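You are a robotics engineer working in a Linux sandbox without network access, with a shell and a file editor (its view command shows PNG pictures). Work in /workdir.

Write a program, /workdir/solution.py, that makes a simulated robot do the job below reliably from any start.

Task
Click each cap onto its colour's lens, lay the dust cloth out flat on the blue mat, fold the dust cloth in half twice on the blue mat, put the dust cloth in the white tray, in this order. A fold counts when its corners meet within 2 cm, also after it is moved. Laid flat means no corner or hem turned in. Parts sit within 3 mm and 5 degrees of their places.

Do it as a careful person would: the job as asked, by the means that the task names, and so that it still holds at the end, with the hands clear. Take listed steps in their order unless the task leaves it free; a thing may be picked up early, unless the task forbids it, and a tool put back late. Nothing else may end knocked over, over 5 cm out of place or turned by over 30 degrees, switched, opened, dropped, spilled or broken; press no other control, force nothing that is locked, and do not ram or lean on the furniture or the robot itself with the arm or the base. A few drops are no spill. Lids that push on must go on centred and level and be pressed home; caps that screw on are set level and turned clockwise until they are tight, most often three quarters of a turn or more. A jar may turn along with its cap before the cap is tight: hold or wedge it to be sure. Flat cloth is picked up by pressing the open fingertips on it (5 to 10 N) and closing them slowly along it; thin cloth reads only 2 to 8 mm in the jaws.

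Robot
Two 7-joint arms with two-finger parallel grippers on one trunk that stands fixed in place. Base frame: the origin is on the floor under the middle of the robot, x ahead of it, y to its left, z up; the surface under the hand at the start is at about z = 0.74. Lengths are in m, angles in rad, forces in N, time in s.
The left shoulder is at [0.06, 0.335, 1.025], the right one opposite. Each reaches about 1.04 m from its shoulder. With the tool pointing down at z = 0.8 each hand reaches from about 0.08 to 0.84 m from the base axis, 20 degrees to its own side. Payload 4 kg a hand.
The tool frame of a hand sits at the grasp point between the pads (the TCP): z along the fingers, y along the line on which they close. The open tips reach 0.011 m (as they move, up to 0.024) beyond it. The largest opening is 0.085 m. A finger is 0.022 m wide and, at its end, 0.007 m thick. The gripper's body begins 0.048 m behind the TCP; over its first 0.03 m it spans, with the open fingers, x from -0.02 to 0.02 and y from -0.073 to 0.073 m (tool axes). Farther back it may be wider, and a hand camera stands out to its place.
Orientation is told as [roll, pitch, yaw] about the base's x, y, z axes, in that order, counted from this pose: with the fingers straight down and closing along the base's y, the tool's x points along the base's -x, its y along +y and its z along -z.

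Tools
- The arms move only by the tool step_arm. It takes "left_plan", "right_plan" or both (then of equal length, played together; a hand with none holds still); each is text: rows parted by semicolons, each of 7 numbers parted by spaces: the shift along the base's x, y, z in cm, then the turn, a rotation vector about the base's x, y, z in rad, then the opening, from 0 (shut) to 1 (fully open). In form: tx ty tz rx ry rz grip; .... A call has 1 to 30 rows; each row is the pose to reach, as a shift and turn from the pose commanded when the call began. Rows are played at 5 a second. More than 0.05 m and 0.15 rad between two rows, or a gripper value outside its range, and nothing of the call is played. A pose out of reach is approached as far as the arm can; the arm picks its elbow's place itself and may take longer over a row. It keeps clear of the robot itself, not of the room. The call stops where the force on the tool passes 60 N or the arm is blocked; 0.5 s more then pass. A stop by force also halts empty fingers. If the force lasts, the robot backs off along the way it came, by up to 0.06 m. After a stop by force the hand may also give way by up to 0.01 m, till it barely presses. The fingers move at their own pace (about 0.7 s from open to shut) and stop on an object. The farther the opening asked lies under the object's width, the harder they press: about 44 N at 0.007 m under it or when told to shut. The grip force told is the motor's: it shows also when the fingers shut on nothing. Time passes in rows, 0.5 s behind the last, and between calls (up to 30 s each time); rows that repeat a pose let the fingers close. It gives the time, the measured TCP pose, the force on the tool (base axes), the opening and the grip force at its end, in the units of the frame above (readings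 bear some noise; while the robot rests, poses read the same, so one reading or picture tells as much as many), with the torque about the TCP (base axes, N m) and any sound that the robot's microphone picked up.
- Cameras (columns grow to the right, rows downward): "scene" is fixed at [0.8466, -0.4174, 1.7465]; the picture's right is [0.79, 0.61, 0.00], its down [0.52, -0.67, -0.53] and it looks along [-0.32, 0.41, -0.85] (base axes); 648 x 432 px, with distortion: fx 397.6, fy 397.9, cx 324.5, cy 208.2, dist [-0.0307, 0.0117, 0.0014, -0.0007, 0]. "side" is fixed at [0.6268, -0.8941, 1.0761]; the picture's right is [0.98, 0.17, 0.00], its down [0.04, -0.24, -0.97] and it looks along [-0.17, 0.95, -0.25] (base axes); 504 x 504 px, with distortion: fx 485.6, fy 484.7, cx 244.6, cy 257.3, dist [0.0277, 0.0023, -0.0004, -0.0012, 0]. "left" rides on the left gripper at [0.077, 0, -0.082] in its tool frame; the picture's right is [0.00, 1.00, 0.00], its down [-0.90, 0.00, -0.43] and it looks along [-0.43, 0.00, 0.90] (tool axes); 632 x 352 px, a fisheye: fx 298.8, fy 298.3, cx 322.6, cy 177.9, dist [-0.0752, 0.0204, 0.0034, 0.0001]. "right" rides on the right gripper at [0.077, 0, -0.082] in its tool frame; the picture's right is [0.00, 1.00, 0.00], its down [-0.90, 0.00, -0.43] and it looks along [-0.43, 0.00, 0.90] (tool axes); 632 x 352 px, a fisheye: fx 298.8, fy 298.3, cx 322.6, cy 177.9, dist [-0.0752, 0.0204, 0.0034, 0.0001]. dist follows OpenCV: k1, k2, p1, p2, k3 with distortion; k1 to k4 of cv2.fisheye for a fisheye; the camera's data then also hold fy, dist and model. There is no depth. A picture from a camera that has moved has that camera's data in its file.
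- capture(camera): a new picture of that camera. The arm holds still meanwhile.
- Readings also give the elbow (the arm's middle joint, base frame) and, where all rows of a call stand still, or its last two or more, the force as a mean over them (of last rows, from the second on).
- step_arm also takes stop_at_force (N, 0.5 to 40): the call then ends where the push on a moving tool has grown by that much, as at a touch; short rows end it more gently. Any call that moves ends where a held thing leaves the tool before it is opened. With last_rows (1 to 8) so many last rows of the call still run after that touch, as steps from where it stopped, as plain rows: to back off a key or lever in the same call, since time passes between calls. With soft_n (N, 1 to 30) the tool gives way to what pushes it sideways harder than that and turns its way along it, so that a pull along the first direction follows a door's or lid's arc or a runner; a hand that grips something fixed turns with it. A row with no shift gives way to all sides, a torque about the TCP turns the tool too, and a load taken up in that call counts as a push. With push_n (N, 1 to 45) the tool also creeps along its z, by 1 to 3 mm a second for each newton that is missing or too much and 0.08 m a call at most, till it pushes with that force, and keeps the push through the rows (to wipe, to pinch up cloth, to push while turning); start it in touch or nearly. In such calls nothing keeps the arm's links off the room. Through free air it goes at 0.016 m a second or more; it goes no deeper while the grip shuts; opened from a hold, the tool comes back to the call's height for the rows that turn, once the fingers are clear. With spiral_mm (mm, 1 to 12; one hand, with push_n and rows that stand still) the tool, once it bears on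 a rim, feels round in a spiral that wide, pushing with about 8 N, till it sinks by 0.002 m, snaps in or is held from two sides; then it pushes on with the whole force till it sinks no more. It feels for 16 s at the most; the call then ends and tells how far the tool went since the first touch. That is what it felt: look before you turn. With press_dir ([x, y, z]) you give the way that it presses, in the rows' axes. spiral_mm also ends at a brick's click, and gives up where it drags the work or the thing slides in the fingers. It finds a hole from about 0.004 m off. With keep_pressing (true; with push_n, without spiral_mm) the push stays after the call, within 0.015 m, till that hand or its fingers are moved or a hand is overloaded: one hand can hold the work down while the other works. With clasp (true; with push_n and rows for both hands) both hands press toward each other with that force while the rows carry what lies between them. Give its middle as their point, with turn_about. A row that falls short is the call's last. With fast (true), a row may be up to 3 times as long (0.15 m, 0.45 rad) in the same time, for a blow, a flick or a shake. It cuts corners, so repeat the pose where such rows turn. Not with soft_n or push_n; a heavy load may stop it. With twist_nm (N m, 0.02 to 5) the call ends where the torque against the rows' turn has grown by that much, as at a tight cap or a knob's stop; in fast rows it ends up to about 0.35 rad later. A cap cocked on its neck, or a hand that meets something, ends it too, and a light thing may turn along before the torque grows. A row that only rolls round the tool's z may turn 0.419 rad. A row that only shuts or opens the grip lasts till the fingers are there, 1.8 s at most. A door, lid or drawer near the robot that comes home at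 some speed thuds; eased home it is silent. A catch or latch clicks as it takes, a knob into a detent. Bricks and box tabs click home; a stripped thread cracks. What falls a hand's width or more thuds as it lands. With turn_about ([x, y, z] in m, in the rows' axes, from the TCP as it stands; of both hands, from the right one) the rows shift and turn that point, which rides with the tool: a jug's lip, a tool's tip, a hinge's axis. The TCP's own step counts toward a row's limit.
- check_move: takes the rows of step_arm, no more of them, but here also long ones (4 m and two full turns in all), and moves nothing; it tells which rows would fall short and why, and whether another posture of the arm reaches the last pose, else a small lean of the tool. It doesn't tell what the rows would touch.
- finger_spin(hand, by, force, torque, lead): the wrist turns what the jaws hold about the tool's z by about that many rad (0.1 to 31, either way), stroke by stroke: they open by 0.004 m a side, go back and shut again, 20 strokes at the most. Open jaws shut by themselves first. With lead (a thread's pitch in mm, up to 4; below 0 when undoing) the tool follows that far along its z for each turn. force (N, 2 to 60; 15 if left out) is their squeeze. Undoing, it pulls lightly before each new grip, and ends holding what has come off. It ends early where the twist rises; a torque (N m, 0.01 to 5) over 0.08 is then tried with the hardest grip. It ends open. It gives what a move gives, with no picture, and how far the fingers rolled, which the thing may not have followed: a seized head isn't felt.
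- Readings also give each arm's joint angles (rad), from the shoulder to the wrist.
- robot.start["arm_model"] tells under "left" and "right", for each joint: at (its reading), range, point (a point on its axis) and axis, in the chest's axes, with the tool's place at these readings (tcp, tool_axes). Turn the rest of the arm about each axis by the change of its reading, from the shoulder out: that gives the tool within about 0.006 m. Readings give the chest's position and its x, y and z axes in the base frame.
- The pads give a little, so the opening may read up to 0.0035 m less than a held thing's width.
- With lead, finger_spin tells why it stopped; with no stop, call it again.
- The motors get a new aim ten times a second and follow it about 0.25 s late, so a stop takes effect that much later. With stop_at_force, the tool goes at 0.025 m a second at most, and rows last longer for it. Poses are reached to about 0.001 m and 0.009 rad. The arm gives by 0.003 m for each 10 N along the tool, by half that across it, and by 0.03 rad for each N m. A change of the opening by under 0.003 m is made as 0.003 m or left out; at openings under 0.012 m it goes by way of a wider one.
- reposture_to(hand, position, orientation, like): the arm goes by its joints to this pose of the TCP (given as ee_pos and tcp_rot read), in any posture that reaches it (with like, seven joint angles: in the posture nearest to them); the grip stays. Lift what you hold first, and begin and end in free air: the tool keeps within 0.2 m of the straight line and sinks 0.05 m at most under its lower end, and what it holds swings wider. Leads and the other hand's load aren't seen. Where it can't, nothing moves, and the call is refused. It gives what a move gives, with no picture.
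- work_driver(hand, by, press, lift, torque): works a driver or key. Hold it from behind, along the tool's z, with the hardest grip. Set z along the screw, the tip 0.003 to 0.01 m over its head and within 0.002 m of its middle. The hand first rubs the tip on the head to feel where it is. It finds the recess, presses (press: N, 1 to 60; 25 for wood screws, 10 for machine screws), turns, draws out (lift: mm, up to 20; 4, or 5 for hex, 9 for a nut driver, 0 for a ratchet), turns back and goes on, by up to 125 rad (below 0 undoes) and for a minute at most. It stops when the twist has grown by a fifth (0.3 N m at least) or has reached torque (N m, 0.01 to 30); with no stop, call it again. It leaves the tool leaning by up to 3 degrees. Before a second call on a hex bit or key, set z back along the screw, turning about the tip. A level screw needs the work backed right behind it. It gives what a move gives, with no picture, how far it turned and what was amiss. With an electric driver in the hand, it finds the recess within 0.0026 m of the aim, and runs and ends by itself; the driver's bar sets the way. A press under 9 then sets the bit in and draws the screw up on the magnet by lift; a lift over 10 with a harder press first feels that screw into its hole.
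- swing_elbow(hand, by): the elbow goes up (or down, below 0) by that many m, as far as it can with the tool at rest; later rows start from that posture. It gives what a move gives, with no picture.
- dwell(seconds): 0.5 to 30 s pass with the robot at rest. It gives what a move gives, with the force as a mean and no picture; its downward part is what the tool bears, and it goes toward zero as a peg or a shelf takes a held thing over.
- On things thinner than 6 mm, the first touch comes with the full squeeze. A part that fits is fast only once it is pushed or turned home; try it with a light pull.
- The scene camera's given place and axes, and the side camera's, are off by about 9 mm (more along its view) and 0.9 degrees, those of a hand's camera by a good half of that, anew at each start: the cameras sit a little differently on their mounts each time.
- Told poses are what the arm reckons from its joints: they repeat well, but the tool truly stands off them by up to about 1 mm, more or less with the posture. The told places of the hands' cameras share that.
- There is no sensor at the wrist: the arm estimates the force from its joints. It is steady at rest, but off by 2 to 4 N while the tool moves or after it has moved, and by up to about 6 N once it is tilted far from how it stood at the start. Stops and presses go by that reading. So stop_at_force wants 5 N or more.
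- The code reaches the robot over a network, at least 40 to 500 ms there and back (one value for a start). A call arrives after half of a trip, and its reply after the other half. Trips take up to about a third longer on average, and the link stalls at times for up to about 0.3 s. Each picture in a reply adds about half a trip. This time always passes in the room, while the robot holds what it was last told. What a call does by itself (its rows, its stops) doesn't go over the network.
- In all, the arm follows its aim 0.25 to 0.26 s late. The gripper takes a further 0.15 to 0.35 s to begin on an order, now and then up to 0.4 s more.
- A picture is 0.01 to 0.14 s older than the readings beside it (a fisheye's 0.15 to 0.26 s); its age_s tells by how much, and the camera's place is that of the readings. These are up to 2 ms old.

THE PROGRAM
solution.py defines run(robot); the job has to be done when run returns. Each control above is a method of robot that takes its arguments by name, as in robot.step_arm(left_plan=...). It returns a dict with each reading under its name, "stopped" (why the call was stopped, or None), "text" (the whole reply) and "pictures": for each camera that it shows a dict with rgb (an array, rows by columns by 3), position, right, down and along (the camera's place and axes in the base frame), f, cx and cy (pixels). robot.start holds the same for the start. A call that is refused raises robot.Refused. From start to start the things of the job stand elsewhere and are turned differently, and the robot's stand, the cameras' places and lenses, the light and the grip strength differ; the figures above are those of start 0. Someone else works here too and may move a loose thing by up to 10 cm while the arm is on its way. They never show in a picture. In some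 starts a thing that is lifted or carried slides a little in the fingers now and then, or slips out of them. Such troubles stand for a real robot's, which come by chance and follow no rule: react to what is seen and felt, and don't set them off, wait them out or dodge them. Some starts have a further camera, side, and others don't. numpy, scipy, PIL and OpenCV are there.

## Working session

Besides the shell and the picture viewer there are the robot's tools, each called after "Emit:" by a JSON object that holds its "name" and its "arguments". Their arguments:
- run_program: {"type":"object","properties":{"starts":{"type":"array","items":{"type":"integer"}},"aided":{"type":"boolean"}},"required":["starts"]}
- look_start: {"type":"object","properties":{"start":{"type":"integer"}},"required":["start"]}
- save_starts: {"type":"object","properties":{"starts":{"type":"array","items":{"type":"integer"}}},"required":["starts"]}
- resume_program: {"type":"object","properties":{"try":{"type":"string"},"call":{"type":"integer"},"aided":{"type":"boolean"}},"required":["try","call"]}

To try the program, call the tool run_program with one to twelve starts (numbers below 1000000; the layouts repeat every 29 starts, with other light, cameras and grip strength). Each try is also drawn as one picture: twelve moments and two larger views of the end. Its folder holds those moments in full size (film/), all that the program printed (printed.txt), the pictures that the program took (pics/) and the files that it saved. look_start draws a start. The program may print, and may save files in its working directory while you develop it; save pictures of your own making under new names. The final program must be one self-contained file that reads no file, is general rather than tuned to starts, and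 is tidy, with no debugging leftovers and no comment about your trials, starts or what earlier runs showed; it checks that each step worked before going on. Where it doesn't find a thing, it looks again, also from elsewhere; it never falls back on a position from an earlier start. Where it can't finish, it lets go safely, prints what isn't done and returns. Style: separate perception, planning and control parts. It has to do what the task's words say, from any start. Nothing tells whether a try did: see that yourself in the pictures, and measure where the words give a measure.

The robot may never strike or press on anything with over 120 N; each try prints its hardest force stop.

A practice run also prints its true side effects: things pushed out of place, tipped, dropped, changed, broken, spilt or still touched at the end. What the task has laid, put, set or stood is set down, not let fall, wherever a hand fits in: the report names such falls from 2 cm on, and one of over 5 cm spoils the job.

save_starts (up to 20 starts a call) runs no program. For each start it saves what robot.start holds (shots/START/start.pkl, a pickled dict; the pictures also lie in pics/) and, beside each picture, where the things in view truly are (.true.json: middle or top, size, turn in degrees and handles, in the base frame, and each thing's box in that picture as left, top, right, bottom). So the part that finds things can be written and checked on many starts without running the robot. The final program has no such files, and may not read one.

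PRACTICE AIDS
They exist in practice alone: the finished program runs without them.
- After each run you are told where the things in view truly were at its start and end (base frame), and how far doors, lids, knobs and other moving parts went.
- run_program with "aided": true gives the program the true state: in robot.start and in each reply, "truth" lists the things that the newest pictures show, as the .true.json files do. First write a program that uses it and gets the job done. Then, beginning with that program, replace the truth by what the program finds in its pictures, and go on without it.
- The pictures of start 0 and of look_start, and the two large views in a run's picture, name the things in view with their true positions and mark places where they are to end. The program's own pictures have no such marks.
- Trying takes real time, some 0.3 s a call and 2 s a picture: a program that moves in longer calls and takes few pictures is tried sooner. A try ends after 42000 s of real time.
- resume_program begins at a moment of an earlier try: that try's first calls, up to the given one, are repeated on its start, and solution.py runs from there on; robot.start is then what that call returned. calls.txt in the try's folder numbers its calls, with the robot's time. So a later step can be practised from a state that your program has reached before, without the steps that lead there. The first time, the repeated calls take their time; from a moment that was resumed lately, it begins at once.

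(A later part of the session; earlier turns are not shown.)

```bash
cd /workdir && cp dev/solution_188.py solution.py && python3 -m py_compile solution.py && grep -n -i -E "DEV|DEBUG|truth|open\(|pickle|log\(|start [0-9]|trial|TODO|imwrite|\.save" solution.py; sed -n 1,620p solution.py
```

```text
647:    tint = np.log(2 * blue / (red + green))
"""Caps the lenses, spreads the dust cloth, folds it twice and puts it in the tray."""
import re
from collections import namedtuple
from contextlib import suppress
from itertools import product

import cv2
import numpy as np
from scipy import ndimage
from scipy.spatial.transform import Rotation

HANDS = ("left", "right")
SIDE = {"left": 1, "right": -1}
UP = np.array([0.0, 0.0, 1.0])
TABLE_Z = 0.74
MAT_Z = 0.742

Pose = namedtuple("Pose", "p R grip")


class Trouble(Exception):
    """A step did not go as planned."""


# A picture that shows too little ends a step as well, by leaving a measurement without data.
SETBACKS = (Trouble, ValueError, IndexError)


def unit(v):
    v = np.asarray(v, float)
    return v / np.linalg.norm(v)


def heading(angle):
    return np.array([np.cos(angle), np.sin(angle)])


def azimuth(v):
    return float(np.arctan2(v[1], v[0]))


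def wrap(angle, period=2 * np.pi):
    return (angle + period / 2) % period - period / 2


def point(xy, z):
    return np.array([xy[0], xy[1], z], float)


def turn(vector):
    return Rotation.from_rotvec(vector).as_matrix()


def turn_between(first, second):
    return Rotation.from_matrix(second @ first.T).as_rotvec()


def fit(errors, guess, spread, tolerances):
    """Least squares that ignores outliers; each value is expected within its spread of the guess."""
    guess, spread = np.array(guess, float), np.array(spread, float)
    values = guess.copy()
    for tolerance in tolerances:
        error = errors(values)
        slopes = np.column_stack([(errors(values + step) - error) * 100 for step in np.diag(spread) / 100])
        weighted = slopes.T * (0.1 * tolerance ** 2 / (tolerance ** 2 + error ** 2) ** 2)
        values -= spread * np.linalg.solve(weighted @ slopes + np.eye(len(values)),
                                           weighted @ error + (values - guess) / spread)
    return values


def narrowing(first, last, steps=12):
    return [*np.geomspace(first, last, steps), last, last]


# ---------------------------------------------------------------------------
# Perception: cameras
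# ---------------------------------------------------------------------------

# Hue range in degrees, least saturation, least brightness, and the RGB weights that bring it out.
PAINTS = {
    "purple": (250, 310, 0.16, 0.2, (0, -1, 1)),
    "red": (340, 372, 0.25, 0.25, (1, -1.3, 0.3)),
    "yellow": (43, 72, 0.36, 0.4, (0, 1, -1)),
    "green": (100, 170, 0.18, 0.15, (-1, 1, 0)),
    "blue": (205, 235, 0.44, 0.3, (-1, 0, 1)),
    "mat": (178, 245, 0.14, 0.15, (-1, 0, 1)),
    "table": (26, 100, 0.03, 0.42, (1, 0, -1)),
    "cloth": (-10, 48, 0.46, 0.2, (1, -0.2, -0.8)),
    "warm": (-25, 62, 0.18, 0.2, (1, -0.2, -0.8)),
}
CAP_COLOURS = ("purple", "red", "yellow", "green", "blue")


class View:
    """A picture, brightened by a gain, and its fisheye camera, whose told place is corrected by a mount (shift and turn)."""

    def __init__(self, picture, mount, gain):
        self.smooth = cv2.GaussianBlur(np.minimum(np.float32(picture["rgb"]) * (gain / 255), 1), (0, 0), 0.6)
        self.hsv = cv2.cvtColor(self.smooth, cv2.COLOR_RGB2HSV)
        self.mount = mount
        self.told_place = np.array(picture["position"], float)
        self.told_axes = Rotation.from_matrix(np.array([picture[k] for k in ("right", "down", "along")]).T).as_matrix()
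        self.focal = np.array([picture["f"], picture["fy"]])
        self.middle = np.array([picture["cx"], picture["cy"]])
        self.matrix = np.array([[self.focal[0], 0, self.middle[0]], [0, self.focal[1], self.middle[1]], [0, 0, 1]])
        self.dist = np.array(picture["dist"], float)
        value = self.hsv[..., 2]
        self.brightness = value / np.percentile(np.append(value[self.paint("table")], 0.6), 60)

    def frame(self, mount=None):
        mount = self.mount if mount is None else mount
        return self.told_place + self.told_axes @ mount[:3], self.told_axes @ turn(mount[3:])

    def bearings(self, pixels):
        """Unit rays through pixels, in the camera's own axes."""
        if not len(pixels):
            return np.zeros((0, 3))
        flat = cv2.fisheye.undistortPoints(np.asarray(pixels, float).reshape(-1, 1, 2), self.matrix, self.dist).reshape(-1, 2)
        rays = np.column_stack([flat, np.ones(len(flat))])
        return rays / np.linalg.norm(rays, axis=1, keepdims=True)

    def on_level(self, bearings, z, mount=None):
        """Where rays meet the level z."""
        place, axes = self.frame(mount)
        rays = bearings @ axes.T
        return place[:2] + rays[:, :2] * ((z - place[2]) / np.minimum(rays[:, 2:], -0.02))

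    def project(self, points):
        place, axes = self.frame()
        x, y, z = np.moveaxis((np.asarray(points, float) - place) @ axes, -1, 0)
        radius = np.maximum(np.hypot(x, y), 1e-9)
        angle = np.minimum(np.arctan2(radius, z), 1.5)
        scale = angle * np.polyval([*self.dist[::-1], 1], angle ** 2) / radius
        return np.stack([x * scale, y * scale], -1) * self.focal + self.middle

    def paint(self, name):
        """The pixels of a named colour. Glaring white counts as table, which a bright camera shows so."""
        low, high, saturation, brightness, _ = PAINTS[name]
        hue = (self.hsv[..., 0] - low) % 360
        painted = (hue <= high - low) & (self.hsv[..., 1] >= saturation) & (self.hsv[..., 2] >= brightness)
        return painted | (self.smooth.min(2) > 0.93) if name == "table" else painted

    def edges(self, name):
        """The edges of a named colour, to a fraction of a pixel."""
        return edges(self.smooth @ np.float32(PAINTS[name][4]))


def gain_for(picture):
    """The factor that brings a dim camera's pictures of the workplace up to the usual brightness."""
    return max(1.0, 220 / float(np.percentile(picture["rgb"].max(2), 90)))


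def edges(level, contrast=0.08):
    """Where an image passes the middle between its highs and lows nearby."""
    window = np.ones((7, 7), np.uint8)
    high, low = cv2.dilate(level, window), cv2.erode(level, window)
    level = level - (high + low) / 2
    found = []
    for step in ((0, 1), (1, 0)):
        ahead = np.roll(level, np.negative(step), (0, 1))
        crossing = (level * ahead < 0) & (high - low > contrast) & (np.abs(level - ahead) > 0.1 * (high - low))
        rows, columns = np.nonzero(crossing[:-1, :-1])
        share = level[rows, columns] / (level[rows, columns] - ahead[rows, columns])
        found.append(np.column_stack([columns + share * step[1], rows + share * step[0]]))
    return np.vstack(found)


class Chart:
    """A square grid over a part of the table: rows along x, columns along y."""

    def __init__(self, low, high, cell):
        self.low, self.cell = np.array(low, float), cell
        self.xy = np.stack(np.meshgrid(*(np.arange(a, b, cell) for a, b in zip(low, high)), indexing="ij"), -1)

    def draw(self, view, image, z):
        """An image of a view as it would look from straight above, were all of it at the level z."""
        pixels = view.project(np.dstack([self.xy, np.full(self.xy.shape[:2], z)])).astype(np.float32)
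        return cv2.remap(image.astype(np.float32), pixels[..., 0], pixels[..., 1], cv2.INTER_LINEAR)

    def place(self, cells):
        return self.low + self.cell * np.asarray(cells, float)

    def read(self, image, xy):
        cells = np.moveaxis((np.asarray(xy, float) - self.low) / self.cell, -1, 0)
        return ndimage.map_coordinates(image.astype(np.float32), cells.reshape(2, -1), order=1).reshape(cells.shape[1:])


def grown(mask, pixels):
    size = 2 * abs(pixels) + 1
    change = cv2.dilate if pixels > 0 else cv2.erode
    return change(mask.astype(np.uint8), cv2.getStructuringElement(cv2.MORPH_ELLIPSE, (size, size))) > 0


def patches(mask, least=1):
    """The connected parts of a mask, the largest first."""
    count, labels, stats, _ = cv2.connectedComponentsWithStats(mask.astype(np.uint8))
    sizes = stats[1:, cv2.CC_STAT_AREA]
    return [labels == k + 1 for k in np.argsort(-sizes) if sizes[k] >= least]


def within(mask, pixels):
    columns, rows = np.round(pixels).astype(int).T
    return mask[rows.clip(0, mask.shape[0] - 1), columns.clip(0, mask.shape[1] - 1)]


# ---------------------------------------------------------------------------
# Perception: the mat and the cameras' mounts
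# ---------------------------------------------------------------------------

MAT_SIZE = np.array([0.46, 0.5])
MAT_PLAY = 0.05


class Rectangle(namedtuple("Rectangle", "x y yaw length width")):
    @property
    def middle(self):
        return np.array([self.x, self.y])

    @property
    def axes(self):
        return np.array([heading(self.yaw), heading(self.yaw + np.pi / 2)])

    @property
    def corners(self):
        signs = np.array([[-1, -1], [1, -1], [1, 1], [-1, 1]])
        return self.middle + (signs * [self.length / 2, self.width / 2]) @ self.axes

    def outside(self, xy):
        """How far points lie outside it; below 0 inside."""
        return (np.abs((xy - self.middle) @ self.axes.T) - [self.length / 2, self.width / 2]).max(-1)

    @classmethod
    def around(cls, xy):
        """The smallest one round some points, with its length along the side nearest to x."""
        middle, size, degrees = cv2.minAreaRect(np.float32(xy) * 1000)
        quarters = round(degrees / 90)
        length, width = size[::-1] if quarters % 2 else size
        return cls(middle[0] / 1000, middle[1] / 1000, np.radians(degrees - 90 * quarters), length / 1000, width / 1000)


def rough_mat(views):
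    """The mat as the views show it on the table, where the cloth may part it in two."""
    chart = Chart((0.3, -0.9), (1.1, 0.9), 0.005)
    seen = np.max([chart.draw(view, grown(view.paint("mat"), -1), MAT_Z) for view in views], 0) > 0.5
    whole, mat = np.zeros_like(seen), None
    for part in patches(grown(grown(seen, -3), 3), 300):
        joined = Rectangle.around(chart.xy[whole | part])
        if np.all(joined[3:] < MAT_SIZE + MAT_PLAY):
            whole, mat = whole | part, joined
    if mat is None or np.any(mat[3:] < MAT_SIZE - MAT_PLAY):
        raise Trouble("the blue mat is not in sight")
    return mat


def mat_border(view, mat):
    """Rays to where the mat meets the bare table."""
    pixels = view.edges("mat")
    beside_table = grown(grown(view.paint("table"), -1), 4) & ~grown(grown(view.paint("cloth"), -1), 5)
    pixels = pixels[within(grown(grown(view.paint("mat"), -2), 5) & beside_table, pixels)]
    rays = view.bearings(pixels)
    xy = view.on_level(rays, MAT_Z)
    place = view.frame()[0]
    steep = np.linalg.norm(xy - place[:2], axis=1) < 1.4 * (place[2] - MAT_Z)
    return rays[steep & (np.abs(mat.outside(xy)) < 0.04)][::2]


def calibrate(views, mat, doubt=0.01):
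    """Fits one camera's mount so that all its views agree on a mat, known to within some doubt; gives the mat."""
    borders = [mat_border(view, mat) for view in views]

    def errors(guess):
        mount, shape = guess[:6], Rectangle(*guess[6:])
        gaps = [np.minimum(*(shape.outside(view.on_level(rays, z, mount)) for z in (TABLE_Z, MAT_Z)))
                for view, rays in zip(views, borders)]
        return np.concatenate(gaps)

    spread = [0.005, 0.005, 0.008] + [0.009] * 3 + [doubt * share for share in (1, 1, 2, 1.5, 1.5)]
    guess = fit(errors, [0] * 6 + list(mat), spread, narrowing(0.02, 0.001))
    views[0].mount[:] = guess[:6]
    return Rectangle(*guess[6:])


def table_front(views, mat):
    """The x of the table's front edge: where the colour next changes on the way from the mat to the robot."""
    front = mat.x - mat.length / 2
    chart = Chart((front - 0.07, mat.y - mat.width / 2), (front - 0.003, mat.y + mat.width / 2), 0.001)
    change = 0
    for view in views:
        place = view.frame()[0]
        if abs(place[0] - front) < place[2] - TABLE_Z:
            seen = chart.draw(view, view.smooth, TABLE_Z)
            on_table = (chart.draw(view, view.paint("table"), TABLE_Z)[-5:] > 0.99).all(0) & seen.any(2).all(0)
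            steps = np.linalg.norm(ndimage.gaussian_filter1d(seen, 1, axis=0, order=1), axis=2)
            change = change + np.minimum(steps[:, on_table], 0.02).sum(1)
    return chart.low[0] + chart.cell * np.argmax(change[:-4]) if np.max(change) > 1 else None


# ---------------------------------------------------------------------------
# Perception: caps and lenses
# ---------------------------------------------------------------------------

CAP_HEIGHT = 0.012
EDGE_SHADE = 0.001
Cap = namedtuple("Cap", "xy radius")


def off_cylinder(view, rays, xy, radius, bottom, top):
    """How far rays pass outside an upright cylinder; below 0 where they hit it."""
    first, last = view.on_level(rays, top), view.on_level(rays, bottom)
    way = last - first
    share = (((xy - first) * way).sum(1) / np.maximum((way * way).sum(1), 1e-12)).clip(0, 1)
    return np.linalg.norm(first + share[:, None] * way - xy, axis=1) - radius


def fit_cap(view, pixels, middle, radius, play):
    """The cap at a known level whose outline some edge pixels follow, and how much of it they cover."""
    rays = view.bearings(pixels)

    def errors(guess):
        return off_cylinder(view, rays, guess[:2], guess[2], middle[2], middle[2] + CAP_HEIGHT)

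    found = fit(errors, [*middle[:2], radius], [0.01, 0.01, play], narrowing(0.008, 0.0008, 8))
    on_outline = view.on_level(rays[np.abs(errors(found)) < 0.001], middle[2] + CAP_HEIGHT / 2) - found[:2]
    sectors = np.bincount((np.arctan2(*on_outline.T) % (2 * np.pi) * 12 / np.pi).astype(int), minlength=24)
    return Cap(found[:2], found[2] + EDGE_SHADE), np.mean(sectors >= 2)


def find_caps(view, colour, lenses):
    """The round, cap-sized things of a colour that lie on the table, the roundest first."""
    found = []
    pixels = view.edges(colour)
    for patch in patches(view.paint(colour), 60):
        patch = ndimage.binary_fill_holes(patch)
        rim = pixels[within(grown(patch, 3) & ~grown(patch, -3), pixels)]
        if len(rim) < 30:
            continue
        rays = view.bearings(rim)
        outline = view.on_level(rays, TABLE_Z + CAP_HEIGHT)
        on_lens = any(np.mean(np.minimum(*lens.off_parts(view, rays)) < 0.004) > 0.5 for lens in lenses)
        if on_lens or not 0.02 < np.ptp(outline, axis=0).max() < 0.075:
            continue
        cap, covered = fit_cap(view, rim, point(outline.mean(0), TABLE_Z), 0.018, 0.01)
        if 0.012 < cap.radius < 0.025 and covered > 0.7:
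            found.append((-covered, len(found), cap))
    return [cap for _, _, cap in sorted(found)]


def cap_near(view, colour, middle, radius):
    """Where a cap is that should have the middle of its underside near a point, or None."""
    def near(pixels, margin):
        rays = view.bearings(pixels)
        return pixels[off_cylinder(view, rays, middle[:2], radius, middle[2], middle[2] + CAP_HEIGHT) < margin]

    painted = near(np.argwhere(view.paint(colour))[:, ::-1], 0)
    rim = near(view.edges(colour), 0.01)
    if len(painted) < 200 or len(rim) < 60:
        return None
    cap, covered = fit_cap(view, rim, middle, radius - EDGE_SHADE, 0.0003)
    return point(cap.xy, middle[2]) if covered > 0.35 else None


def clutter(views, chart):
    """Where none of the views shows bare table."""
    bare = np.zeros(chart.xy.shape[:2], bool)
    for view in views:
        seen = chart.draw(view, view.smooth, TABLE_Z)
        tint = seen / np.maximum(seen.sum(2, keepdims=True), 1e-6)
        likely = chart.draw(view, view.paint("table"), TABLE_Z) > 0.99
        if likely.sum() > 500:
            bare |= likely & (np.linalg.norm(tint - np.median(tint[likely], axis=0), axis=2) < 0.035)
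    return grown(grown(~bare, -1), 1)


class Lens(namedtuple("Lens", "x y shoulder band barrel band_height barrel_height")):
    """A coloured band, whose top is the shoulder, with the narrower dark barrel standing on it."""

    @property
    def xy(self):
        return np.array([self.x, self.y])

    @property
    def top(self):
        return self.shoulder + self.barrel_height

    def off_parts(self, view, rays):
        return (off_cylinder(view, rays, self.xy, self.band, self.shoulder - self.band_height, self.shoulder),
                off_cylinder(view, rays, self.xy, self.barrel, self.shoulder, self.top))


def rough_lens(views, colour, chart, allowed):
    """The ring of a colour, dark within and bare without, on which the views agree best."""
    masks = [np.dstack([painted, (view.brightness < np.where(painted, 0.55, 0.7)) & ~table, table])
             for view in views for painted, table in [(view.paint(colour), view.paint("table"))]]
    offset = np.hypot(*np.mgrid[-16:17, -16:17]) * chart.cell
    best = (0.03, None)
    for z in np.arange(TABLE_Z + 0.02, TABLE_Z + 0.07, 0.005):
        coloured, dark, bare = cv2.split(np.mean([chart.draw(view, mask, z) for view, mask in zip(views, masks)], 0))
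        for radius in (0.012, 0.014, 0.016, 0.018, 0.02, 0.022):
            ring, disc, beyond = (np.float32(part) / part.sum() for part in (
                np.abs(offset - radius) < 0.002, offset < radius - 0.003, np.abs(offset - radius - 0.006) < 0.002))
            score = (cv2.filter2D(coloured, -1, ring) * cv2.filter2D(dark, -1, disc) ** 2
                     * cv2.filter2D(bare, -1, beyond) * allowed)
            if score.max() > best[0]:
                xy = chart.place(np.unravel_index(score.argmax(), score.shape))
                best = (score.max(), Lens(*xy, z, radius + 0.002, radius - 0.002, 0.006, 0.01))
    return best[1]


def fit_lens(views, colour, lens, spread):
    """The lens whose band and barrel match the edges of its colour."""
    for inward, loose in ((0.004, 0.004), (0.001, 0.0015)):
        borders = []
        for view in views:
            pixels = view.edges(colour)
            rays = view.bearings(pixels[within(grown(view.paint(colour), 2), pixels)])
            band, barrel = lens.off_parts(view, rays)
            borders.append(rays[(band < inward + 0.002) & (barrel > -inward)])

        def errors(guess):
            band, barrel = np.hstack([Lens(*guess).off_parts(view, rays) for view, rays in zip(views, borders)])
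            return np.where(np.abs(band) < np.abs(barrel), band, barrel)

        lens = Lens(*fit(errors, lens, spread, narrowing(loose, 0.001, 8)))
    return lens


def find_lenses(views, chart, mat):
    """The lenses by colour. Blue comes last, as the glass of every lens is bluish."""
    found = {}
    allowed = mat.outside(chart.xy) > 0.015
    for colour in CAP_COLOURS:
        lens = rough_lens(views, colour, chart, allowed)
        if lens:
            found[colour] = fit_lens(views, colour, lens, [0.004, 0.004, 0.008, 0.003, 0.003, 0.001, 0.001])
            allowed &= np.linalg.norm(chart.xy - lens.xy, axis=2) > 0.035
    return found


def agreed_cap(views, colour, lenses):
    """The cap that most of the views show at one place; of equals, the one seen last."""
    sightings = [cap for view in views[::-1] for cap in find_caps(view, colour, lenses)]
    if not sightings:
        return None
    alike = max(([other for other in sightings if np.linalg.norm(other.xy - cap.xy) < 0.008] for cap in sightings), key=len)
    return Cap(np.median([cap.xy for cap in alike], 0), np.median([cap.radius for cap in alike]))


def cap_seat(view, colour, lens):
    """Whether a lens, seen from near by and aslant, is "bare" or has its cap "proud" or "home"."""
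    top = cap_near(view, colour, point(lens.xy, lens.shoulder), lens.band)
    facing = azimuth(view.frame()[0][:2] - lens.xy)

    def flank(angle):
        heights = lens.shoulder + np.arange(-0.002, 0.009, 0.0005)
        side = lens.xy + lens.band * heading(facing + angle)
        values = ndimage.uniform_filter1d(within(view.brightness, view.project([point(side, z) for z in heights])), 3)
        return values.min() / values.max()

    lid = view.project([point(lens.xy + 0.5 * lens.band * heading(k), lens.top + 0.003) for k in range(6)])
    bright, closed = np.median(within(view.brightness, lid)), [flank(angle) for angle in (-0.8, 0, 0.8)]
    if top is None or max(closed) < 0.5 and bright < 0.6:
        return "bare"
    return "home" if min(closed) > 0.5 else "proud"


# ---------------------------------------------------------------------------
# Perception: the cloth
# ---------------------------------------------------------------------------

CLOTH_SIZE = np.array([0.398, 0.298])
HALF_SIZE = CLOTH_SIZE / [2, 1]
QUARTER_SIZE = CLOTH_SIZE / 2
HALF_PLAY = 0.006
QUARTER_PLAY = 0.013
MOST_GATHERED = 0.058
# A corner of an outline: the azimuths of its edges, counter-clockwise ahead and behind, how far from square it is,
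# and whether it is to lead the cloth away from the robot (1) or toward it (-1).
Corner = namedtuple("Corner", "xy ahead behind flaw way", defaults=[1])


def cloth_and_bare(view, mat):
    """The pixels that show the cloth, and those that show what it lies on. On the mat, all that is warm is cloth."""
    rows, columns = view.hsv.shape[:2]
    coarse = view.on_level(view.bearings(np.mgrid[2:columns:4, 2:rows:4].T), MAT_Z)
    on_mat = cv2.resize(mat.outside(coarse).reshape(-1, (columns + 1) // 4), (columns, rows)) < -0.006
    blue = view.paint("mat")
    lit = view.hsv[..., 2] > 0.7 * np.median(np.append(view.hsv[..., 2][blue & on_mat], 0.4))
    white = (view.hsv[..., 1] < 0.15) & (view.brightness > 0.8)
    table = (view.paint("table") | white) & (view.hsv[..., 1] < 0.33) & ~on_mat
    return view.paint("cloth") | view.paint("warm") & on_mat & lit, (blue | table) & lit


def cloth_rim(view, mat):
    """The exact points where a view shows the cloth ending on what it lies on."""
    cloth, bare = cloth_and_bare(view, mat)
    pixels = view.edges("cloth")
    pixels = pixels[within(grown(cloth, 3) & grown(bare, 4), pixels)]
    return view.on_level(view.bearings(pixels), MAT_Z + 0.002)


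def evenly_pleated(view, mat, xy, outward):
    """Whether a pinch on a long edge has gathered just one pleat, and that at the middle, as far as the cloth's ends show."""
    rim = cloth_rim(view, mat)
    out, along = Rectangle(0, 0, outward, 0, 0).axes @ (rim[mat.outside(rim) < -0.015] - xy).T
    ends = [along[(np.abs(out + 0.035) < 0.02) & (way * along > 0.08)] for way in (1, -1)]
    if min(map(len, ends)) <= 5:
        return True
    reaches = [abs(np.median(end)) for end in ends]
    return np.ptp(reaches) < 0.016 and sum(reaches) > CLOTH_SIZE[0] - MOST_GATHERED


def lower_corner(view, mat, near, axes):
    """Where an edge of the lying cloth ends, also in shadow, or None. The axes point inward: across the edge, and along it."""
    red, _, blue = np.moveaxis(view.smooth, -1, 0)
    warmth = (red - blue) / (red + blue + 0.05)
    mat_warmth, mat_red = (np.median(np.append(level[view.paint("mat")], 0)) for level in (warmth, red))
    cloth, bare = (warmth > mat_warmth + 0.3) & (red > 0.7 * mat_red), warmth < mat_warmth + 0.08
    pixels = edges(warmth, 0.2)
    pixels = pixels[within(grown(cloth, 3) & grown(grown(bare, -1), 4), pixels)]
    rim = view.on_level(view.bearings(pixels), MAT_Z + 0.003)
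    rim = (rim[mat.outside(rim) < -0.005] - near) @ axes.T
    x, y = rim[np.all(np.abs(rim - [0, 0.02]) < [0.035, 0.065], axis=1)].T
    if len(x) < 50:
        return None
    inward, slope = fit(lambda values: x - values[0] - values[1] * y, [0, 0], [0.02, 0.2], narrowing(0.02, 0.001))
    along = y[np.abs(x - inward - slope * y) < 0.005]
    if len(along) < 40:
        return None
    end = along.min() + 0.002
    return near + [inward + slope * end, end] @ axes


class Outline:
    """The cloth's outline from above, as some views agree on it."""

    def __init__(self, views, mat):
        self.mat = mat
        self.chart = chart = Chart(mat.middle - [0.36, 0.42], mat.middle + [0.26, 0.62], 0.002)
        drawn = np.max([chart.draw(view, np.dstack(cloth_and_bare(view, mat)), MAT_Z) for view in views], 0)
        found = patches(grown(grown((drawn[..., 0] > 0.3) & (drawn[..., 1] < 0.8), -1), 1), 1500)
        if not found:
            raise Trouble("the cloth is not in sight")
        self.mask = ndimage.binary_fill_holes(grown(grown(found[0], 2), -2))
        self.area = self.mask.sum() * chart.cell ** 2
        self.depths = chart.cell * np.where(self.mask, ndimage.distance_transform_edt(self.mask) - 0.5,
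                                            0.5 - ndimage.distance_transform_edt(~self.mask))
        cells = max(cv2.findContours(np.uint8(self.mask), cv2.RETR_EXTERNAL, cv2.CHAIN_APPROX_NONE)[0], key=len)
        self.border = evenly(chart.place(cells[:, 0, ::-1]), chart.cell)
        rim = np.vstack([cloth_rim(view, mat) for view in views])
        self.rim = rim[np.abs(self.depth(rim)) < 0.005]

    def depth(self, xy):
        """How far points lie inside the outline; below 0 outside."""
        charted = np.clip(xy, self.chart.xy[1, 1], self.chart.xy[-2, -2])
        return self.chart.read(self.depths, charted) - np.linalg.norm(xy - charted, axis=-1)

    def corners(self):
        """The outline's points that may be corners of the cloth, in counter-clockwise order."""
        ahead, behind = (np.roll(self.border, shift, 0) - self.border for shift in (-10, 10))
        angles = (np.arctan2(*behind.T[::-1]) - np.arctan2(*ahead.T[::-1])) % (2 * np.pi)
        sharpest = (angles == ndimage.minimum_filter1d(angles, 17, mode="wrap")) & (angles < 2.25)
        found = []
        for index in np.nonzero(sharpest)[0]:
            sides = [line_through(self.border[(index + way * np.arange(3, 15)) % len(angles)]) for way in (1, -1)]
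            (first, ahead, bent), (second, behind, more_bent) = sides
            share = np.linalg.lstsq(np.array([ahead, -behind]).T, second - first, rcond=None)[0][0]
            xy = first + share * ahead
            if np.linalg.norm(xy - self.border[index]) > 0.008:
                xy = self.border[index]
            skew = abs(wrap(azimuth(behind) - azimuth(ahead) - np.pi / 2))
            found.append(Corner(xy, azimuth(ahead), azimuth(behind), skew + 200 * (bent + more_bent)))
        return found

    def sheet(self, size, guess=None, beyond=0.0):
        """The rectangle of about this size that fits the part of the outline beyond some x."""
        guess = guess or Rectangle.around(self.border)
        rim = self.rim[self.rim[:, 0] > beyond]
        return Rectangle(*fit(lambda values: Rectangle(*values).outside(rim), [*guess[:3], *size],
                              [0.02, 0.02, 0.1, 0.01, 0.01], narrowing(0.02, 0.002)))

    def corner_near(self, xy, radius, flaw=9.0):
        """The squarest corner near a place, or None."""
        near = [corner for corner in self.corners() if np.linalg.norm(corner.xy - xy) < radius and corner.flaw < flaw]
        return min(near, key=lambda corner: corner.flaw, default=None)

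    def least_spans(self, corners):
        """The least length and the least width between facing points of the edges that join four corners."""
        count = len(self.border)
        ends = [np.linalg.norm(self.border - xy, axis=1).argmin() for xy in corners]
        sides = [self.border[np.int32(first + np.linspace(0.04, 0.96, 24) * ((last - first) % count)) % count]
                 for first, last in zip(ends, np.roll(ends, -1))]
        return np.array([np.linalg.norm(sides[k] - sides[k + 2][::-1], axis=1).min() for k in (1, 0)])

    def flat_corners(self):
        """The cloth's corners if it lies flat on the mat, lengthwise, with nothing turned in; else None."""
        corners = [self.corner_near(xy, 0.025, 0.55) for xy in self.sheet(CLOTH_SIZE).corners]
        if None in corners:
            return None
        corners = np.array([corner.xy for corner in corners])
        flat = np.all(self.least_spans(corners) > CLOTH_SIZE - [0.008, 0.012]) and self.mat.outside(corners).max() < 0.002
        return corners if flat else None

    def fits(self, sheet, size, play, beyond=0.0):
        """Whether, within some play, a sheet fitted to the outline has the size that it should and nothing juts out from it."""
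        off = sheet.outside(self.rim[self.rim[:, 0] > beyond])
        return len(off) > 50 and np.all(np.abs(sheet[3:] - size) < play) and np.percentile(off, 96) < play

    def matches(self, view, xy, radius):
        """Whether a later view, also one from close by, shows the cloth round a place as it was."""
        cloth, bare = (mask[::4, ::4].ravel() for mask in cloth_and_bare(view, self.mat))
        rays = view.bearings(np.argwhere(np.ones(view.hsv[::4, ::4, 0].shape))[:, ::-1] * 4)
        depths = [self.depth(view.on_level(rays, MAT_Z + height)) for height in (0, 0.01, 0.02, 0.03)]
        near = np.linalg.norm(view.on_level(rays, MAT_Z) - xy, axis=1) < radius
        wrong = cloth & (np.max(depths, 0) < -0.007) | bare & (depths[0] > 0.007)
        return (wrong & near).sum() < 0.03 * ((cloth | bare) & near).sum()


def evenly(loop, spacing):
    """A closed line smoothed, turned counter-clockwise and evenly spaced."""
    loop = ndimage.gaussian_filter1d(loop, 1, axis=0, mode="wrap")
```

```bash
cd /workdir && cat src/22_capplan.py | grep -v "# DEV" && cat src/30_arms.py src/35_site.py src/40_capjob.py src/60_run.py | grep -v "# DEV"
```

```text
# ---------------------------------------------------------------------------
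# Planning: how to hold a cap
# ---------------------------------------------------------------------------

CAP_TILT = 0.25
CAP_PLAY = 0.007
# Balls (x, y, z, radius) in the tool frame along the camera's view of what lies between the fingers.
SIGHT_BALLS = np.array([[0.023, 0, -0.016, 0.012], [0.035, 0, -0.03, 0.01], [0.046, 0, -0.044, 0.008]])


class Obstacles:
    """What stands on the table besides the caps: low clutter, the lenses, and tall things behind them."""

    def __init__(self, chart, cluttered, lenses, caps):
        self.chart, self.lenses = chart, lenses
        for cap in caps:
            cluttered = cluttered & (np.linalg.norm(chart.xy - cap.xy, axis=2) > cap.radius + 0.005)
        behind = chart.xy[..., 0] > max(lens.x for lens in lenses) + 0.065
        self.to_low = ndimage.distance_transform_edt(~cluttered) * chart.cell
        self.to_tall = ndimage.distance_transform_edt(~(cluttered & behind)) * chart.cell

    def clearance(self, middles, radii, caps):
        """The least clearance of some balls from these things and some caps."""
        xy = middles[:, :2]
        charted = np.clip(xy, self.chart.xy[0, 0], self.chart.xy[-1, -1])
        sides = [(self.chart.read(self.to_low, charted), TABLE_Z + 0.035),
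                 (self.chart.read(self.to_tall, charted), TABLE_Z + 0.26)]
        sides += [(np.linalg.norm(xy - lens.xy, axis=1) - lens.band, lens.top + 0.004) for lens in self.lenses]
        sides += [(np.linalg.norm(xy - cap.xy, axis=1) - cap.radius, TABLE_Z + 0.02) for cap in caps]
        return min((np.hypot(side.clip(0), (middles[:, 2] - top).clip(0)) - radii).min() for side, top in sides)


def finger_balls(grip):
    """Balls (x, y, z, radius) in the tool frame round the fingers at an opening."""
    half = grip * FULL_OPENING / 2
    pads = [[x, half + 0.004, z, 0.005] for x in (-0.007, 0, 0.007) for z in (0.017, 0.005)]
    one = np.array(pads + [[0, half + 0.008, -0.01, 0.012], [0, half + 0.014, -0.03, 0.016]])
    return np.vstack([one, one * [1, -1, 1, 1]])


def cap_pose(middle, yaw, grip):
    """The pose in which the fingers hold a cap whose underside is at this point."""
    R = tool(yaw, CAP_TILT)
    lowest = FINGER_HALF_WIDTH * np.sin(CAP_TILT) + 0.001
    return Pose(middle + lowest * UP - tip_ahead(grip) * R[:, 2], R, grip)


def cap_grip(cap):
    return 2 * (cap.radius + CAP_PLAY) / FULL_OPENING


def pressing_pose(top, yaw):
    """The pose with the shut fingertips flat on a point."""
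    return Pose(top + TIP_AHEAD * UP, tool(yaw), 0)


def best_yaw(hand, pose_at, clearance, wound, failed=()):
    """The yaw whose pose is clear, in reach and in sight, unlike those that failed, and rolls the wrist little from a winding."""
    def merit(yaw):
        pose = pose_at(yaw)
        roll = winding(hand, pose)
        reach = WRIST_REACH - wrist_distance(hand, point(pose.p, TABLE_Z + 0.1), pose.R)
        room, sight = (clearance(pose.p + shape[:, :3] @ pose.R.T, shape[:, 3])
                       for shape in (np.vstack([finger_balls(pose.grip), HAND_BALLS[3:]]), SIGHT_BALLS))
        repeats = sum(abs(wrap(yaw - other)) < 0.7 for other in failed)
        return (min(room, 0.008) + 0.4 * min(sight, 0.002) - 0.004 * repeats + 5 * min(reach, 0)
                + 0.05 * min(abs(wrap(roll)) - 0.45, 0) - 0.0006 * abs(roll - wound))

    yaw = max(np.arange(-np.pi, np.pi, 0.1), key=merit)
    return yaw


# ---------------------------------------------------------------------------
# Control: the arms
# ---------------------------------------------------------------------------

EMPTY_WIDTH = 0.001
USUAL_POSTURE = (0, 0.5, 0, 1.4, 0, 1.3, 0)
WRIST_BENT_BACK = (0.8, 0.7, -0.6, 2.0, -1.2, -1.0, -0.9)


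class Arms:
    """Plays absolute poses on the robot and keeps its newest readings."""

    def __init__(self, robot):
        self.robot = robot
        self.reading = robot.start
        self.snaps = 0
        self.mounts = {hand: np.zeros(6) for hand in HANDS}
        self.gains = {hand: gain_for(robot.start["pictures"][hand]) for hand in HANDS}
        self.grip = {hand: min(1.0, robot.start[hand + "_width"] / FULL_OPENING) for hand in HANDS}

    def pose(self, hand):
        R = Rotation.from_euler("xyz", self.reading[hand + "_tcp_rot"]).as_matrix() @ TOOL_DOWN
        return Pose(np.array(self.reading[hand + "_ee_pos"], float), R, self.grip[hand])

    def poses(self):
        return {hand: self.pose(hand) for hand in HANDS}

    def width(self, hand):
        return self.reading[hand + "_width"]

    def note(self, reading):
        self.reading = reading
        self.snaps += any(line.startswith("heard") and ("snap" in line or "click" in line)
                          for line in reading["text"].splitlines())
        return reading

    def holds(self, hand):
        return self.grip[hand] == 0 and self.width(hand) > EMPTY_WIDTH

    def send(self, rows, options):
        plans = {}
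        for hand, poses in rows.items():
            now = self.pose(hand)
            plans[hand + "_plan"] = "; ".join(
                " ".join("%.4f" % value for value in [*(100 * (pose.p - now.p)), *turn_between(now.R, pose.R), pose.grip])
                for pose in poses)
        try:
            self.note(self.robot.step_arm(**plans, **options))
        except self.robot.Refused as refusal:
            raise Trouble(f"a move was refused: {refusal}") from refusal
        return self.reading["stopped"] or ""

    def play(self, rows, **options):
        """Plays rows of poses, a list for each hand, to their end or to a touch that the options wait for."""
        count = max(len(poses) for poses in rows.values())
        rows = {hand: poses + poses[-1:] * (count - len(poses)) for hand, poses in rows.items()}
        gaps = [hand_gap(*(rows[hand][k] if hand in rows else self.pose(hand) for hand in HANDS)) for k in range(count)]
        if min(gaps) < min(0, hand_gap(*map(self.pose, HANDS)) - 0.002):
            raise Trouble("the hands would meet")
        first = 0
        while True:
            part = {hand: poses[first:first + 30] for hand, poses in rows.items()}
            stopped = self.send(part, options)
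            last_row = re.search(r"in row (\d+)", stopped)
            played = int(last_row[1]) if last_row else min(30, count - first)
            self.grip.update({hand: poses[played - 1].grip for hand, poses in part.items()})
            missed = max(np.linalg.norm(self.pose(hand).p - poses[played - 1].p) for hand, poses in part.items())
            if "blocked" in stopped or "its limit" in stopped or "out of reach" in self.reading["text"] and missed > 0.008:
                raise Trouble("an arm could not go on")
            if first + played == count or stopped and "left the tool" not in stopped:
                return
            first += max(played - 1, 1)

    def follow(self, ways, step=0.045, **options):
        """Moves through waypoints, each a dict of poses by hand. A shut hand opens before it moves on."""
        now = {hand: self.pose(hand) for way in ways for hand in way}
        rows = {hand: [] for hand in now}
        for way in ways:
            goal = {**now, **{hand: reachable(hand, pose) for hand, pose in way.items()}}
            opens = any(now[hand].grip == 0 < goal[hand].grip for hand in now)
            count = max(rows_between(now[hand], goal[hand], step) for hand in now)
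            for hand in now:
                rows[hand] += [now[hand]._replace(grip=goal[hand].grip)] * opens
                rows[hand] += [between(now[hand], goal[hand], k / count) for k in range(1, count + 1)]
            now = goal
        self.play(rows, **options)

    def winding(self, hand):
        model = self.robot.start["arm_model"][hand]
        return np.pi + np.sign(np.dot(model["axis"][6], model["tool_axes"][2])) * self.reading[hand + "_joint angles"][6]

    def travel(self, goals, **options):
        """Moves through free air, rolling each wrist the way round that keeps it off its stop."""
        goals, rolls = {hand: reachable(hand, goal) for hand, goal in goals.items()}, {}
        for hand, goal in goals.items():
            shortest = swing_and_roll(self.pose(hand).R, goal.R)[1]
            wound, wanted = self.winding(hand), winding(hand, goal)
            rolls[hand] = wanted - wound + wrap(shortest - wanted + wound)
            if abs(wrap(wanted)) < WRIST_SLACK and -WRIST_SLACK < wound + shortest < 2 * np.pi + 2 * WRIST_SLACK:
                rolls[hand] = shortest
        count = max(rows_between(self.pose(hand), goal, 0.045, rolls[hand]) for hand, goal in goals.items())
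        self.play({hand: [between(self.pose(hand), goal, k / count, rolls[hand]) for k in range(1, count + 1)]
                   for hand, goal in goals.items()}, **options)

    def reposture(self, hand, goal, posture=USUAL_POSTURE):
        """Goes to a pose by the joints, so that shoulder and wrist end up bent the way round that a posture has them."""
        angles = Rotation.from_matrix(goal.R @ TOOL_DOWN).as_euler("xyz")
        try:
            self.note(self.robot.reposture_to(hand=hand, position=goal.p.tolist(), orientation=angles.tolist(), like=list(posture)))
        except self.robot.Refused:
            self.travel({hand: goal})

    def unflip(self, hand):
        """Turns a shoulder that stands bent over backward, and so near a joint's end, the usual way round."""
        first, second, third, *others = self.reading[hand + "_joint angles"]
        if second < 0:
            self.reposture(hand, self.pose(hand), (wrap(first + np.pi), -second, wrap(third + np.pi), *others))

    def view(self, hand, reading):
        return View(reading["pictures"][hand], self.mounts[hand], self.gains[hand])

    def look(self, *hands):
        """Pictures taken once the arms have come to rest."""
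        self.note(self.robot.dwell(seconds=0.5))
        return [self.view(hand, self.robot.capture(camera=hand)) for hand in hands]

# ---------------------------------------------------------------------------
# Control: looking round
# ---------------------------------------------------------------------------

class Site:
    """The fixed things of the workplace, measured from several sides by both hand cameras."""

    def __init__(self, arms):
        self.arms = arms
        self.views = {hand: [arms.view(hand, arms.robot.start)] for hand in HANDS}
        self.mat = self.first_sight_of_mat()
        self.visit(survey_poses(self.mat))
        self.mats = {hand: calibrate(self.views[hand], self.mat) for hand in HANDS}
        self.mat = Rectangle(*np.mean(list(self.mats.values()), 0))
        self.table_edge = self.find_table_edge()

    def visit(self, poses):
        """Takes a picture from each pose, in the order that rolls the wrists least."""
        ordered = {hand: sorted(stops, key=lambda pose: abs(winding(hand, pose) - self.arms.winding(hand)))
                   for hand, stops in poses.items()}
        for stop in zip(*ordered.values()):
            for hand in ordered:
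                self.arms.unflip(hand)
            self.arms.travel(dict(zip(ordered, stop)))
            for hand, view in zip(ordered, self.arms.look(*ordered)):
                self.views[hand].append(view)

    def first_sight_of_mat(self):
        with suppress(Trouble):
            return rough_mat([self.views[hand][0] for hand in HANDS])
        self.visit({hand: [Pose(np.array([0.55, SIDE[hand] * 0.2, TABLE_Z + 0.36]), tool(SIDE[hand] * 0.4), 1)] for hand in HANDS})
        return rough_mat([view for hand in HANDS for view in self.views[hand]])

    def find_table_edge(self):
        for height in (0.25, 0.18, None):
            if seen := [edge for hand in HANDS if (edge := table_front(self.views[hand], self.mats[hand]))]:
                return float(np.mean(seen))
            if height:
                self.visit({hand: [front_pose(hand, self.mat, height)] for hand in HANDS})
        raise Trouble("the table's edge is not in sight")


# ---------------------------------------------------------------------------
# Control: the caps
# ---------------------------------------------------------------------------

DOWNWARD = [0, 0, -1]


class Capping:
    """The right hand puts each cap on its lens."""

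    hand = "right"

    def __init__(self, arms, site):
        self.arms, self.mat = arms, site.mats[self.hand]
        front, side = self.mat.x - self.mat.length / 2, self.mat.y - self.mat.width / 2
        chart = Chart((front - 0.03, side - 0.4), (front + 0.44, side + 0.03), 0.002)
        views = site.views[self.hand][1:]
        self.lenses = find_lenses(views, chart, self.mat)
        if len(self.lenses) < len(CAP_COLOURS):
            site.visit({self.hand: search_poses(self.mat, (front + 0.1, side - 0.05))[:3]})
            self.lenses = {**find_lenses(site.views[self.hand][-3:], chart, self.mat), **self.lenses}
        if not self.lenses:
            raise Trouble("the lenses are not in sight")
        lenses = list(self.lenses.values())
        self.caps = {colour: cap for colour in CAP_COLOURS if (cap := agreed_cap(views, colour, lenses))}
        self.obstacles = Obstacles(chart, clutter(views, chart) & (chart.xy[..., 0] > front), lenses, self.caps.values())
        self.carry_z = max(lens.top for lens in lenses) + 0.018
        # The middle of the held cap's underside, in the tool frame.
        self.offset = None
        self.failed_yaws = {colour: [] for colour in CAP_COLOURS}

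    def cap_all(self):
        """Gives the colours that are left undone."""
        return [colour for colour in CAP_COLOURS if colour not in self.lenses or not self.cap(colour)]

    def cap(self, colour):
        for _ in range(8):
            try:
                self.pick(colour)
                self.put_on(colour)
                return True
            except SETBACKS as trouble:
                print(f"{colour} cap: {trouble}")
                with suppress(*SETBACKS):
                    self.let_go(colour)
        return False

    def let_go(self, colour):
        if self.arms.holds(self.hand):
            self.put_back(colour)
        self.rise()

    def move(self, pose, **options):
        return self.arms.follow([{self.hand: pose}], **options)

    def set_grip(self, grip):
        self.move(self.arms.pose(self.hand)._replace(grip=grip))

    def look(self):
        return self.arms.look(self.hand)[0]

    def rise(self):
        now = self.arms.pose(self.hand)
        self.move(now._replace(p=point(now.p, max(now.p[2], self.carry_z + TIP_AHEAD + 0.003))))

    def yaw_for(self, colour, pose_at, failed=()):
        others = [cap for name, cap in self.caps.items() if name != colour]
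        return best_yaw(self.hand, pose_at, lambda *shape: self.obstacles.clearance(*shape, others),
                        self.arms.winding(self.hand), failed)

    def search(self, colour):
        """Looks from above, and from several places, for a cap that is not where it was."""
        self.rise()
        near = self.caps.pop(colour).xy if colour in self.caps else self.lenses[colour].xy
        poses = search_poses(self.mat, near)
        poses[:2] = sorted(poses[:2], key=lambda pose: abs(winding(self.hand, pose) - self.arms.winding(self.hand)))
        for pose in poses:
            self.arms.travel({self.hand: pose})
            view = self.look()
            self.caps.update({name: found[0] for name in [*self.caps, colour]
                              if (found := find_caps(view, name, self.lenses.values()))})
            if colour in self.caps:
                return
        raise Trouble("it is not in sight")

    def pick(self, colour):
        if colour not in self.caps:
            self.search(colour)
        cap = self.caps[colour]
        grip, middle = cap_grip(cap), point(cap.xy, TABLE_Z)
        yaw = self.yaw_for(colour, lambda yaw: cap_pose(middle, yaw, grip), self.failed_yaws[colour])
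        self.arms.travel({self.hand: cap_pose(point(cap.xy, self.carry_z), yaw, grip)})
        if not self.grasp(colour, middle, yaw):
            self.search(colour)
            if np.linalg.norm(self.caps[colour].xy - cap.xy) < 0.005:
                self.failed_yaws[colour].append(yaw)
            raise Trouble("it was not between the fingers")
        self.rise()

    def grasp(self, colour, middle, yaw):
        """Lowers the open fingers round a cap and shuts them if it is still there; tells whether they have it."""
        cap = self.caps[colour]
        down = cap_pose(middle, yaw, 2 * cap.radius / FULL_OPENING)._replace(grip=cap_grip(cap))
        self.move(down._replace(p=down.p + 0.025 * UP))
        self.move(down, stop_at_force=8)
        middle = middle + max(0, self.arms.pose(self.hand).p[2] - down.p[2] - 0.001) * UP
        there = cap_near(self.look(), colour, middle, cap.radius)
        if there is None or np.linalg.norm(there - middle) > 0.005:
            return False
        self.clasp(middle)
        there = cap_near(self.look(), colour, middle, cap.radius)
        if there is None or abs(self.arms.width(self.hand) - 2 * cap.radius) > 0.004:
            self.set_grip(down.grip)
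            return False
        self.note_offset(there)
        return True

    def note_offset(self, middle):
        pose = self.arms.pose(self.hand)
        self.offset = (middle - pose.p) @ pose.R

    def clasp(self, middle):
        self.note_offset(middle)
        self.set_grip(0)

    def held_at(self, middle, R):
        return Pose(middle - R @ self.offset, R, 0)

    def put_on(self, colour):
        """Carries the held cap to its lens and clicks it on."""
        lens, cap = self.lenses[colour], self.caps[colour]
        grip = cap_grip(cap)
        R = tool(self.yaw_for(colour, lambda yaw: cap_pose(point(lens.xy, lens.top + 0.015), yaw, grip)), CAP_TILT)
        above = point(lens.xy, self.carry_z)
        self.arms.travel({self.hand: self.held_at(above, R)})
        there = cap_near(self.look(), colour, above, cap.radius)
        if self.arms.width(self.hand) < cap.radius:
            self.set_grip(grip)
            self.search(colour)
            raise Trouble("it left the fingers on the way")
        if there is None or np.linalg.norm(there - above) > 0.0035:
            raise Trouble("it has slid in the fingers")
        snaps = self.arms.snaps
        if not self.seat(lens, R):
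            raise Trouble("it did not find its seat")
        self.set_grip(grip)
        self.rise()
        if self.arms.snaps == snaps:
            self.press_home(colour)
        seat = cap_seat(self.look(), colour, lens)
        if seat == "home" or seat == "proud" and self.arms.snaps > snaps:
            del self.caps[colour]
        elif seat == "proud":
            self.take_off(colour)
            raise Trouble("it sat askew")
        else:
            self.search(colour)
            raise Trouble("it is not on its lens")

    def seat(self, lens, R):
        """Feels for the barrel with the held cap; tells whether the cap has sunk over it."""
        for _ in range(2):
            self.move(self.held_at(point(lens.xy, lens.top + 0.003), R))
            self.arms.play({self.hand: [self.arms.pose(self.hand)] * 12}, push_n=14, press_dir=DOWNWARD, spiral_mm=5)
            depth = lens.top - (self.arms.pose(self.hand).p + R @ self.offset)[2]
            if depth > 0.005:
                return True
        return False

    def put_back(self, colour):
        """Sets the held cap down where it was first taken from, which levels it again."""
        self.rise()
        middle, grip = point(self.caps[colour].xy, TABLE_Z), cap_grip(self.caps[colour])
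        R = tool(self.yaw_for(colour, lambda yaw: cap_pose(middle, yaw, grip)), CAP_TILT)
        self.arms.travel({self.hand: self.held_at(point(middle, self.carry_z), R)})
        self.move(self.held_at(middle + 0.025 * UP, R))
        self.move(self.held_at(middle - 0.004 * UP, R), stop_at_force=8)
        self.set_grip(grip)
        self.search(colour)

    def take_off(self, colour):
        """Lifts a cap that sits askew off its lens and sets it down."""
        lens, grip = self.lenses[colour], cap_grip(self.caps[colour])
        middle = point(lens.xy, lens.shoulder + 0.004)
        pose = cap_pose(middle, self.yaw_for(colour, lambda yaw: cap_pose(middle + 0.025 * UP, yaw, grip)), grip)
        self.arms.travel({self.hand: pose._replace(p=pose.p + 0.04 * UP)})
        self.move(pose, stop_at_force=8)
        self.clasp(middle)
        self.put_back(colour)

    def press_home(self, colour):
        """Presses on a cap with the shut fingertips, harder each time, till it snaps."""
        lens, snaps = self.lenses[colour], self.arms.snaps
        top = point(lens.xy, lens.shoulder + CAP_HEIGHT + 0.002)
        yaw = self.yaw_for(colour, lambda yaw: pressing_pose(top + 0.015 * UP, yaw))
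        self.set_grip(0)
        self.arms.travel({self.hand: pressing_pose(top + 0.015 * UP, yaw)})
        self.move(pressing_pose(top - 0.01 * UP, yaw), stop_at_force=8)
        self.arms.play({self.hand: [self.arms.pose(self.hand)] * 10}, push_n=45, press_dir=DOWNWARD, keep_pressing=True)
        if self.arms.snaps == snaps:
            now = self.arms.pose(self.hand)
            with suppress(Trouble):
                self.move(now._replace(p=now.p - 0.0035 * UP), step=0.001)
        self.move(pressing_pose(top + 0.02 * UP, yaw))
        self.move(cap_pose(top + 0.025 * UP, yaw, 1))



# ---------------------------------------------------------------------------
# The job
# ---------------------------------------------------------------------------

def cap_lenses(arms, site):
    """Gives the colours that are left undone."""
    try:
        return Capping(arms, site).cap_all()
    except SETBACKS as trouble:
        print(f"caps: {trouble}")
        return CAP_COLOURS


def run(robot):
    arms = Arms(robot)
    try:
        site = Site(arms)
    except SETBACKS as trouble:
        print(f"Not done: any of the job, as {trouble}.")
        return
    undone = [f"the {colour} cap" for colour in cap_lenses(arms, site)]
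    undone += ClothWork(arms, site).finish()
    print(f"Not done: {', '.join(undone)}." if undone else "Done: the lenses are capped and the folded cloth is in the tray.")
```

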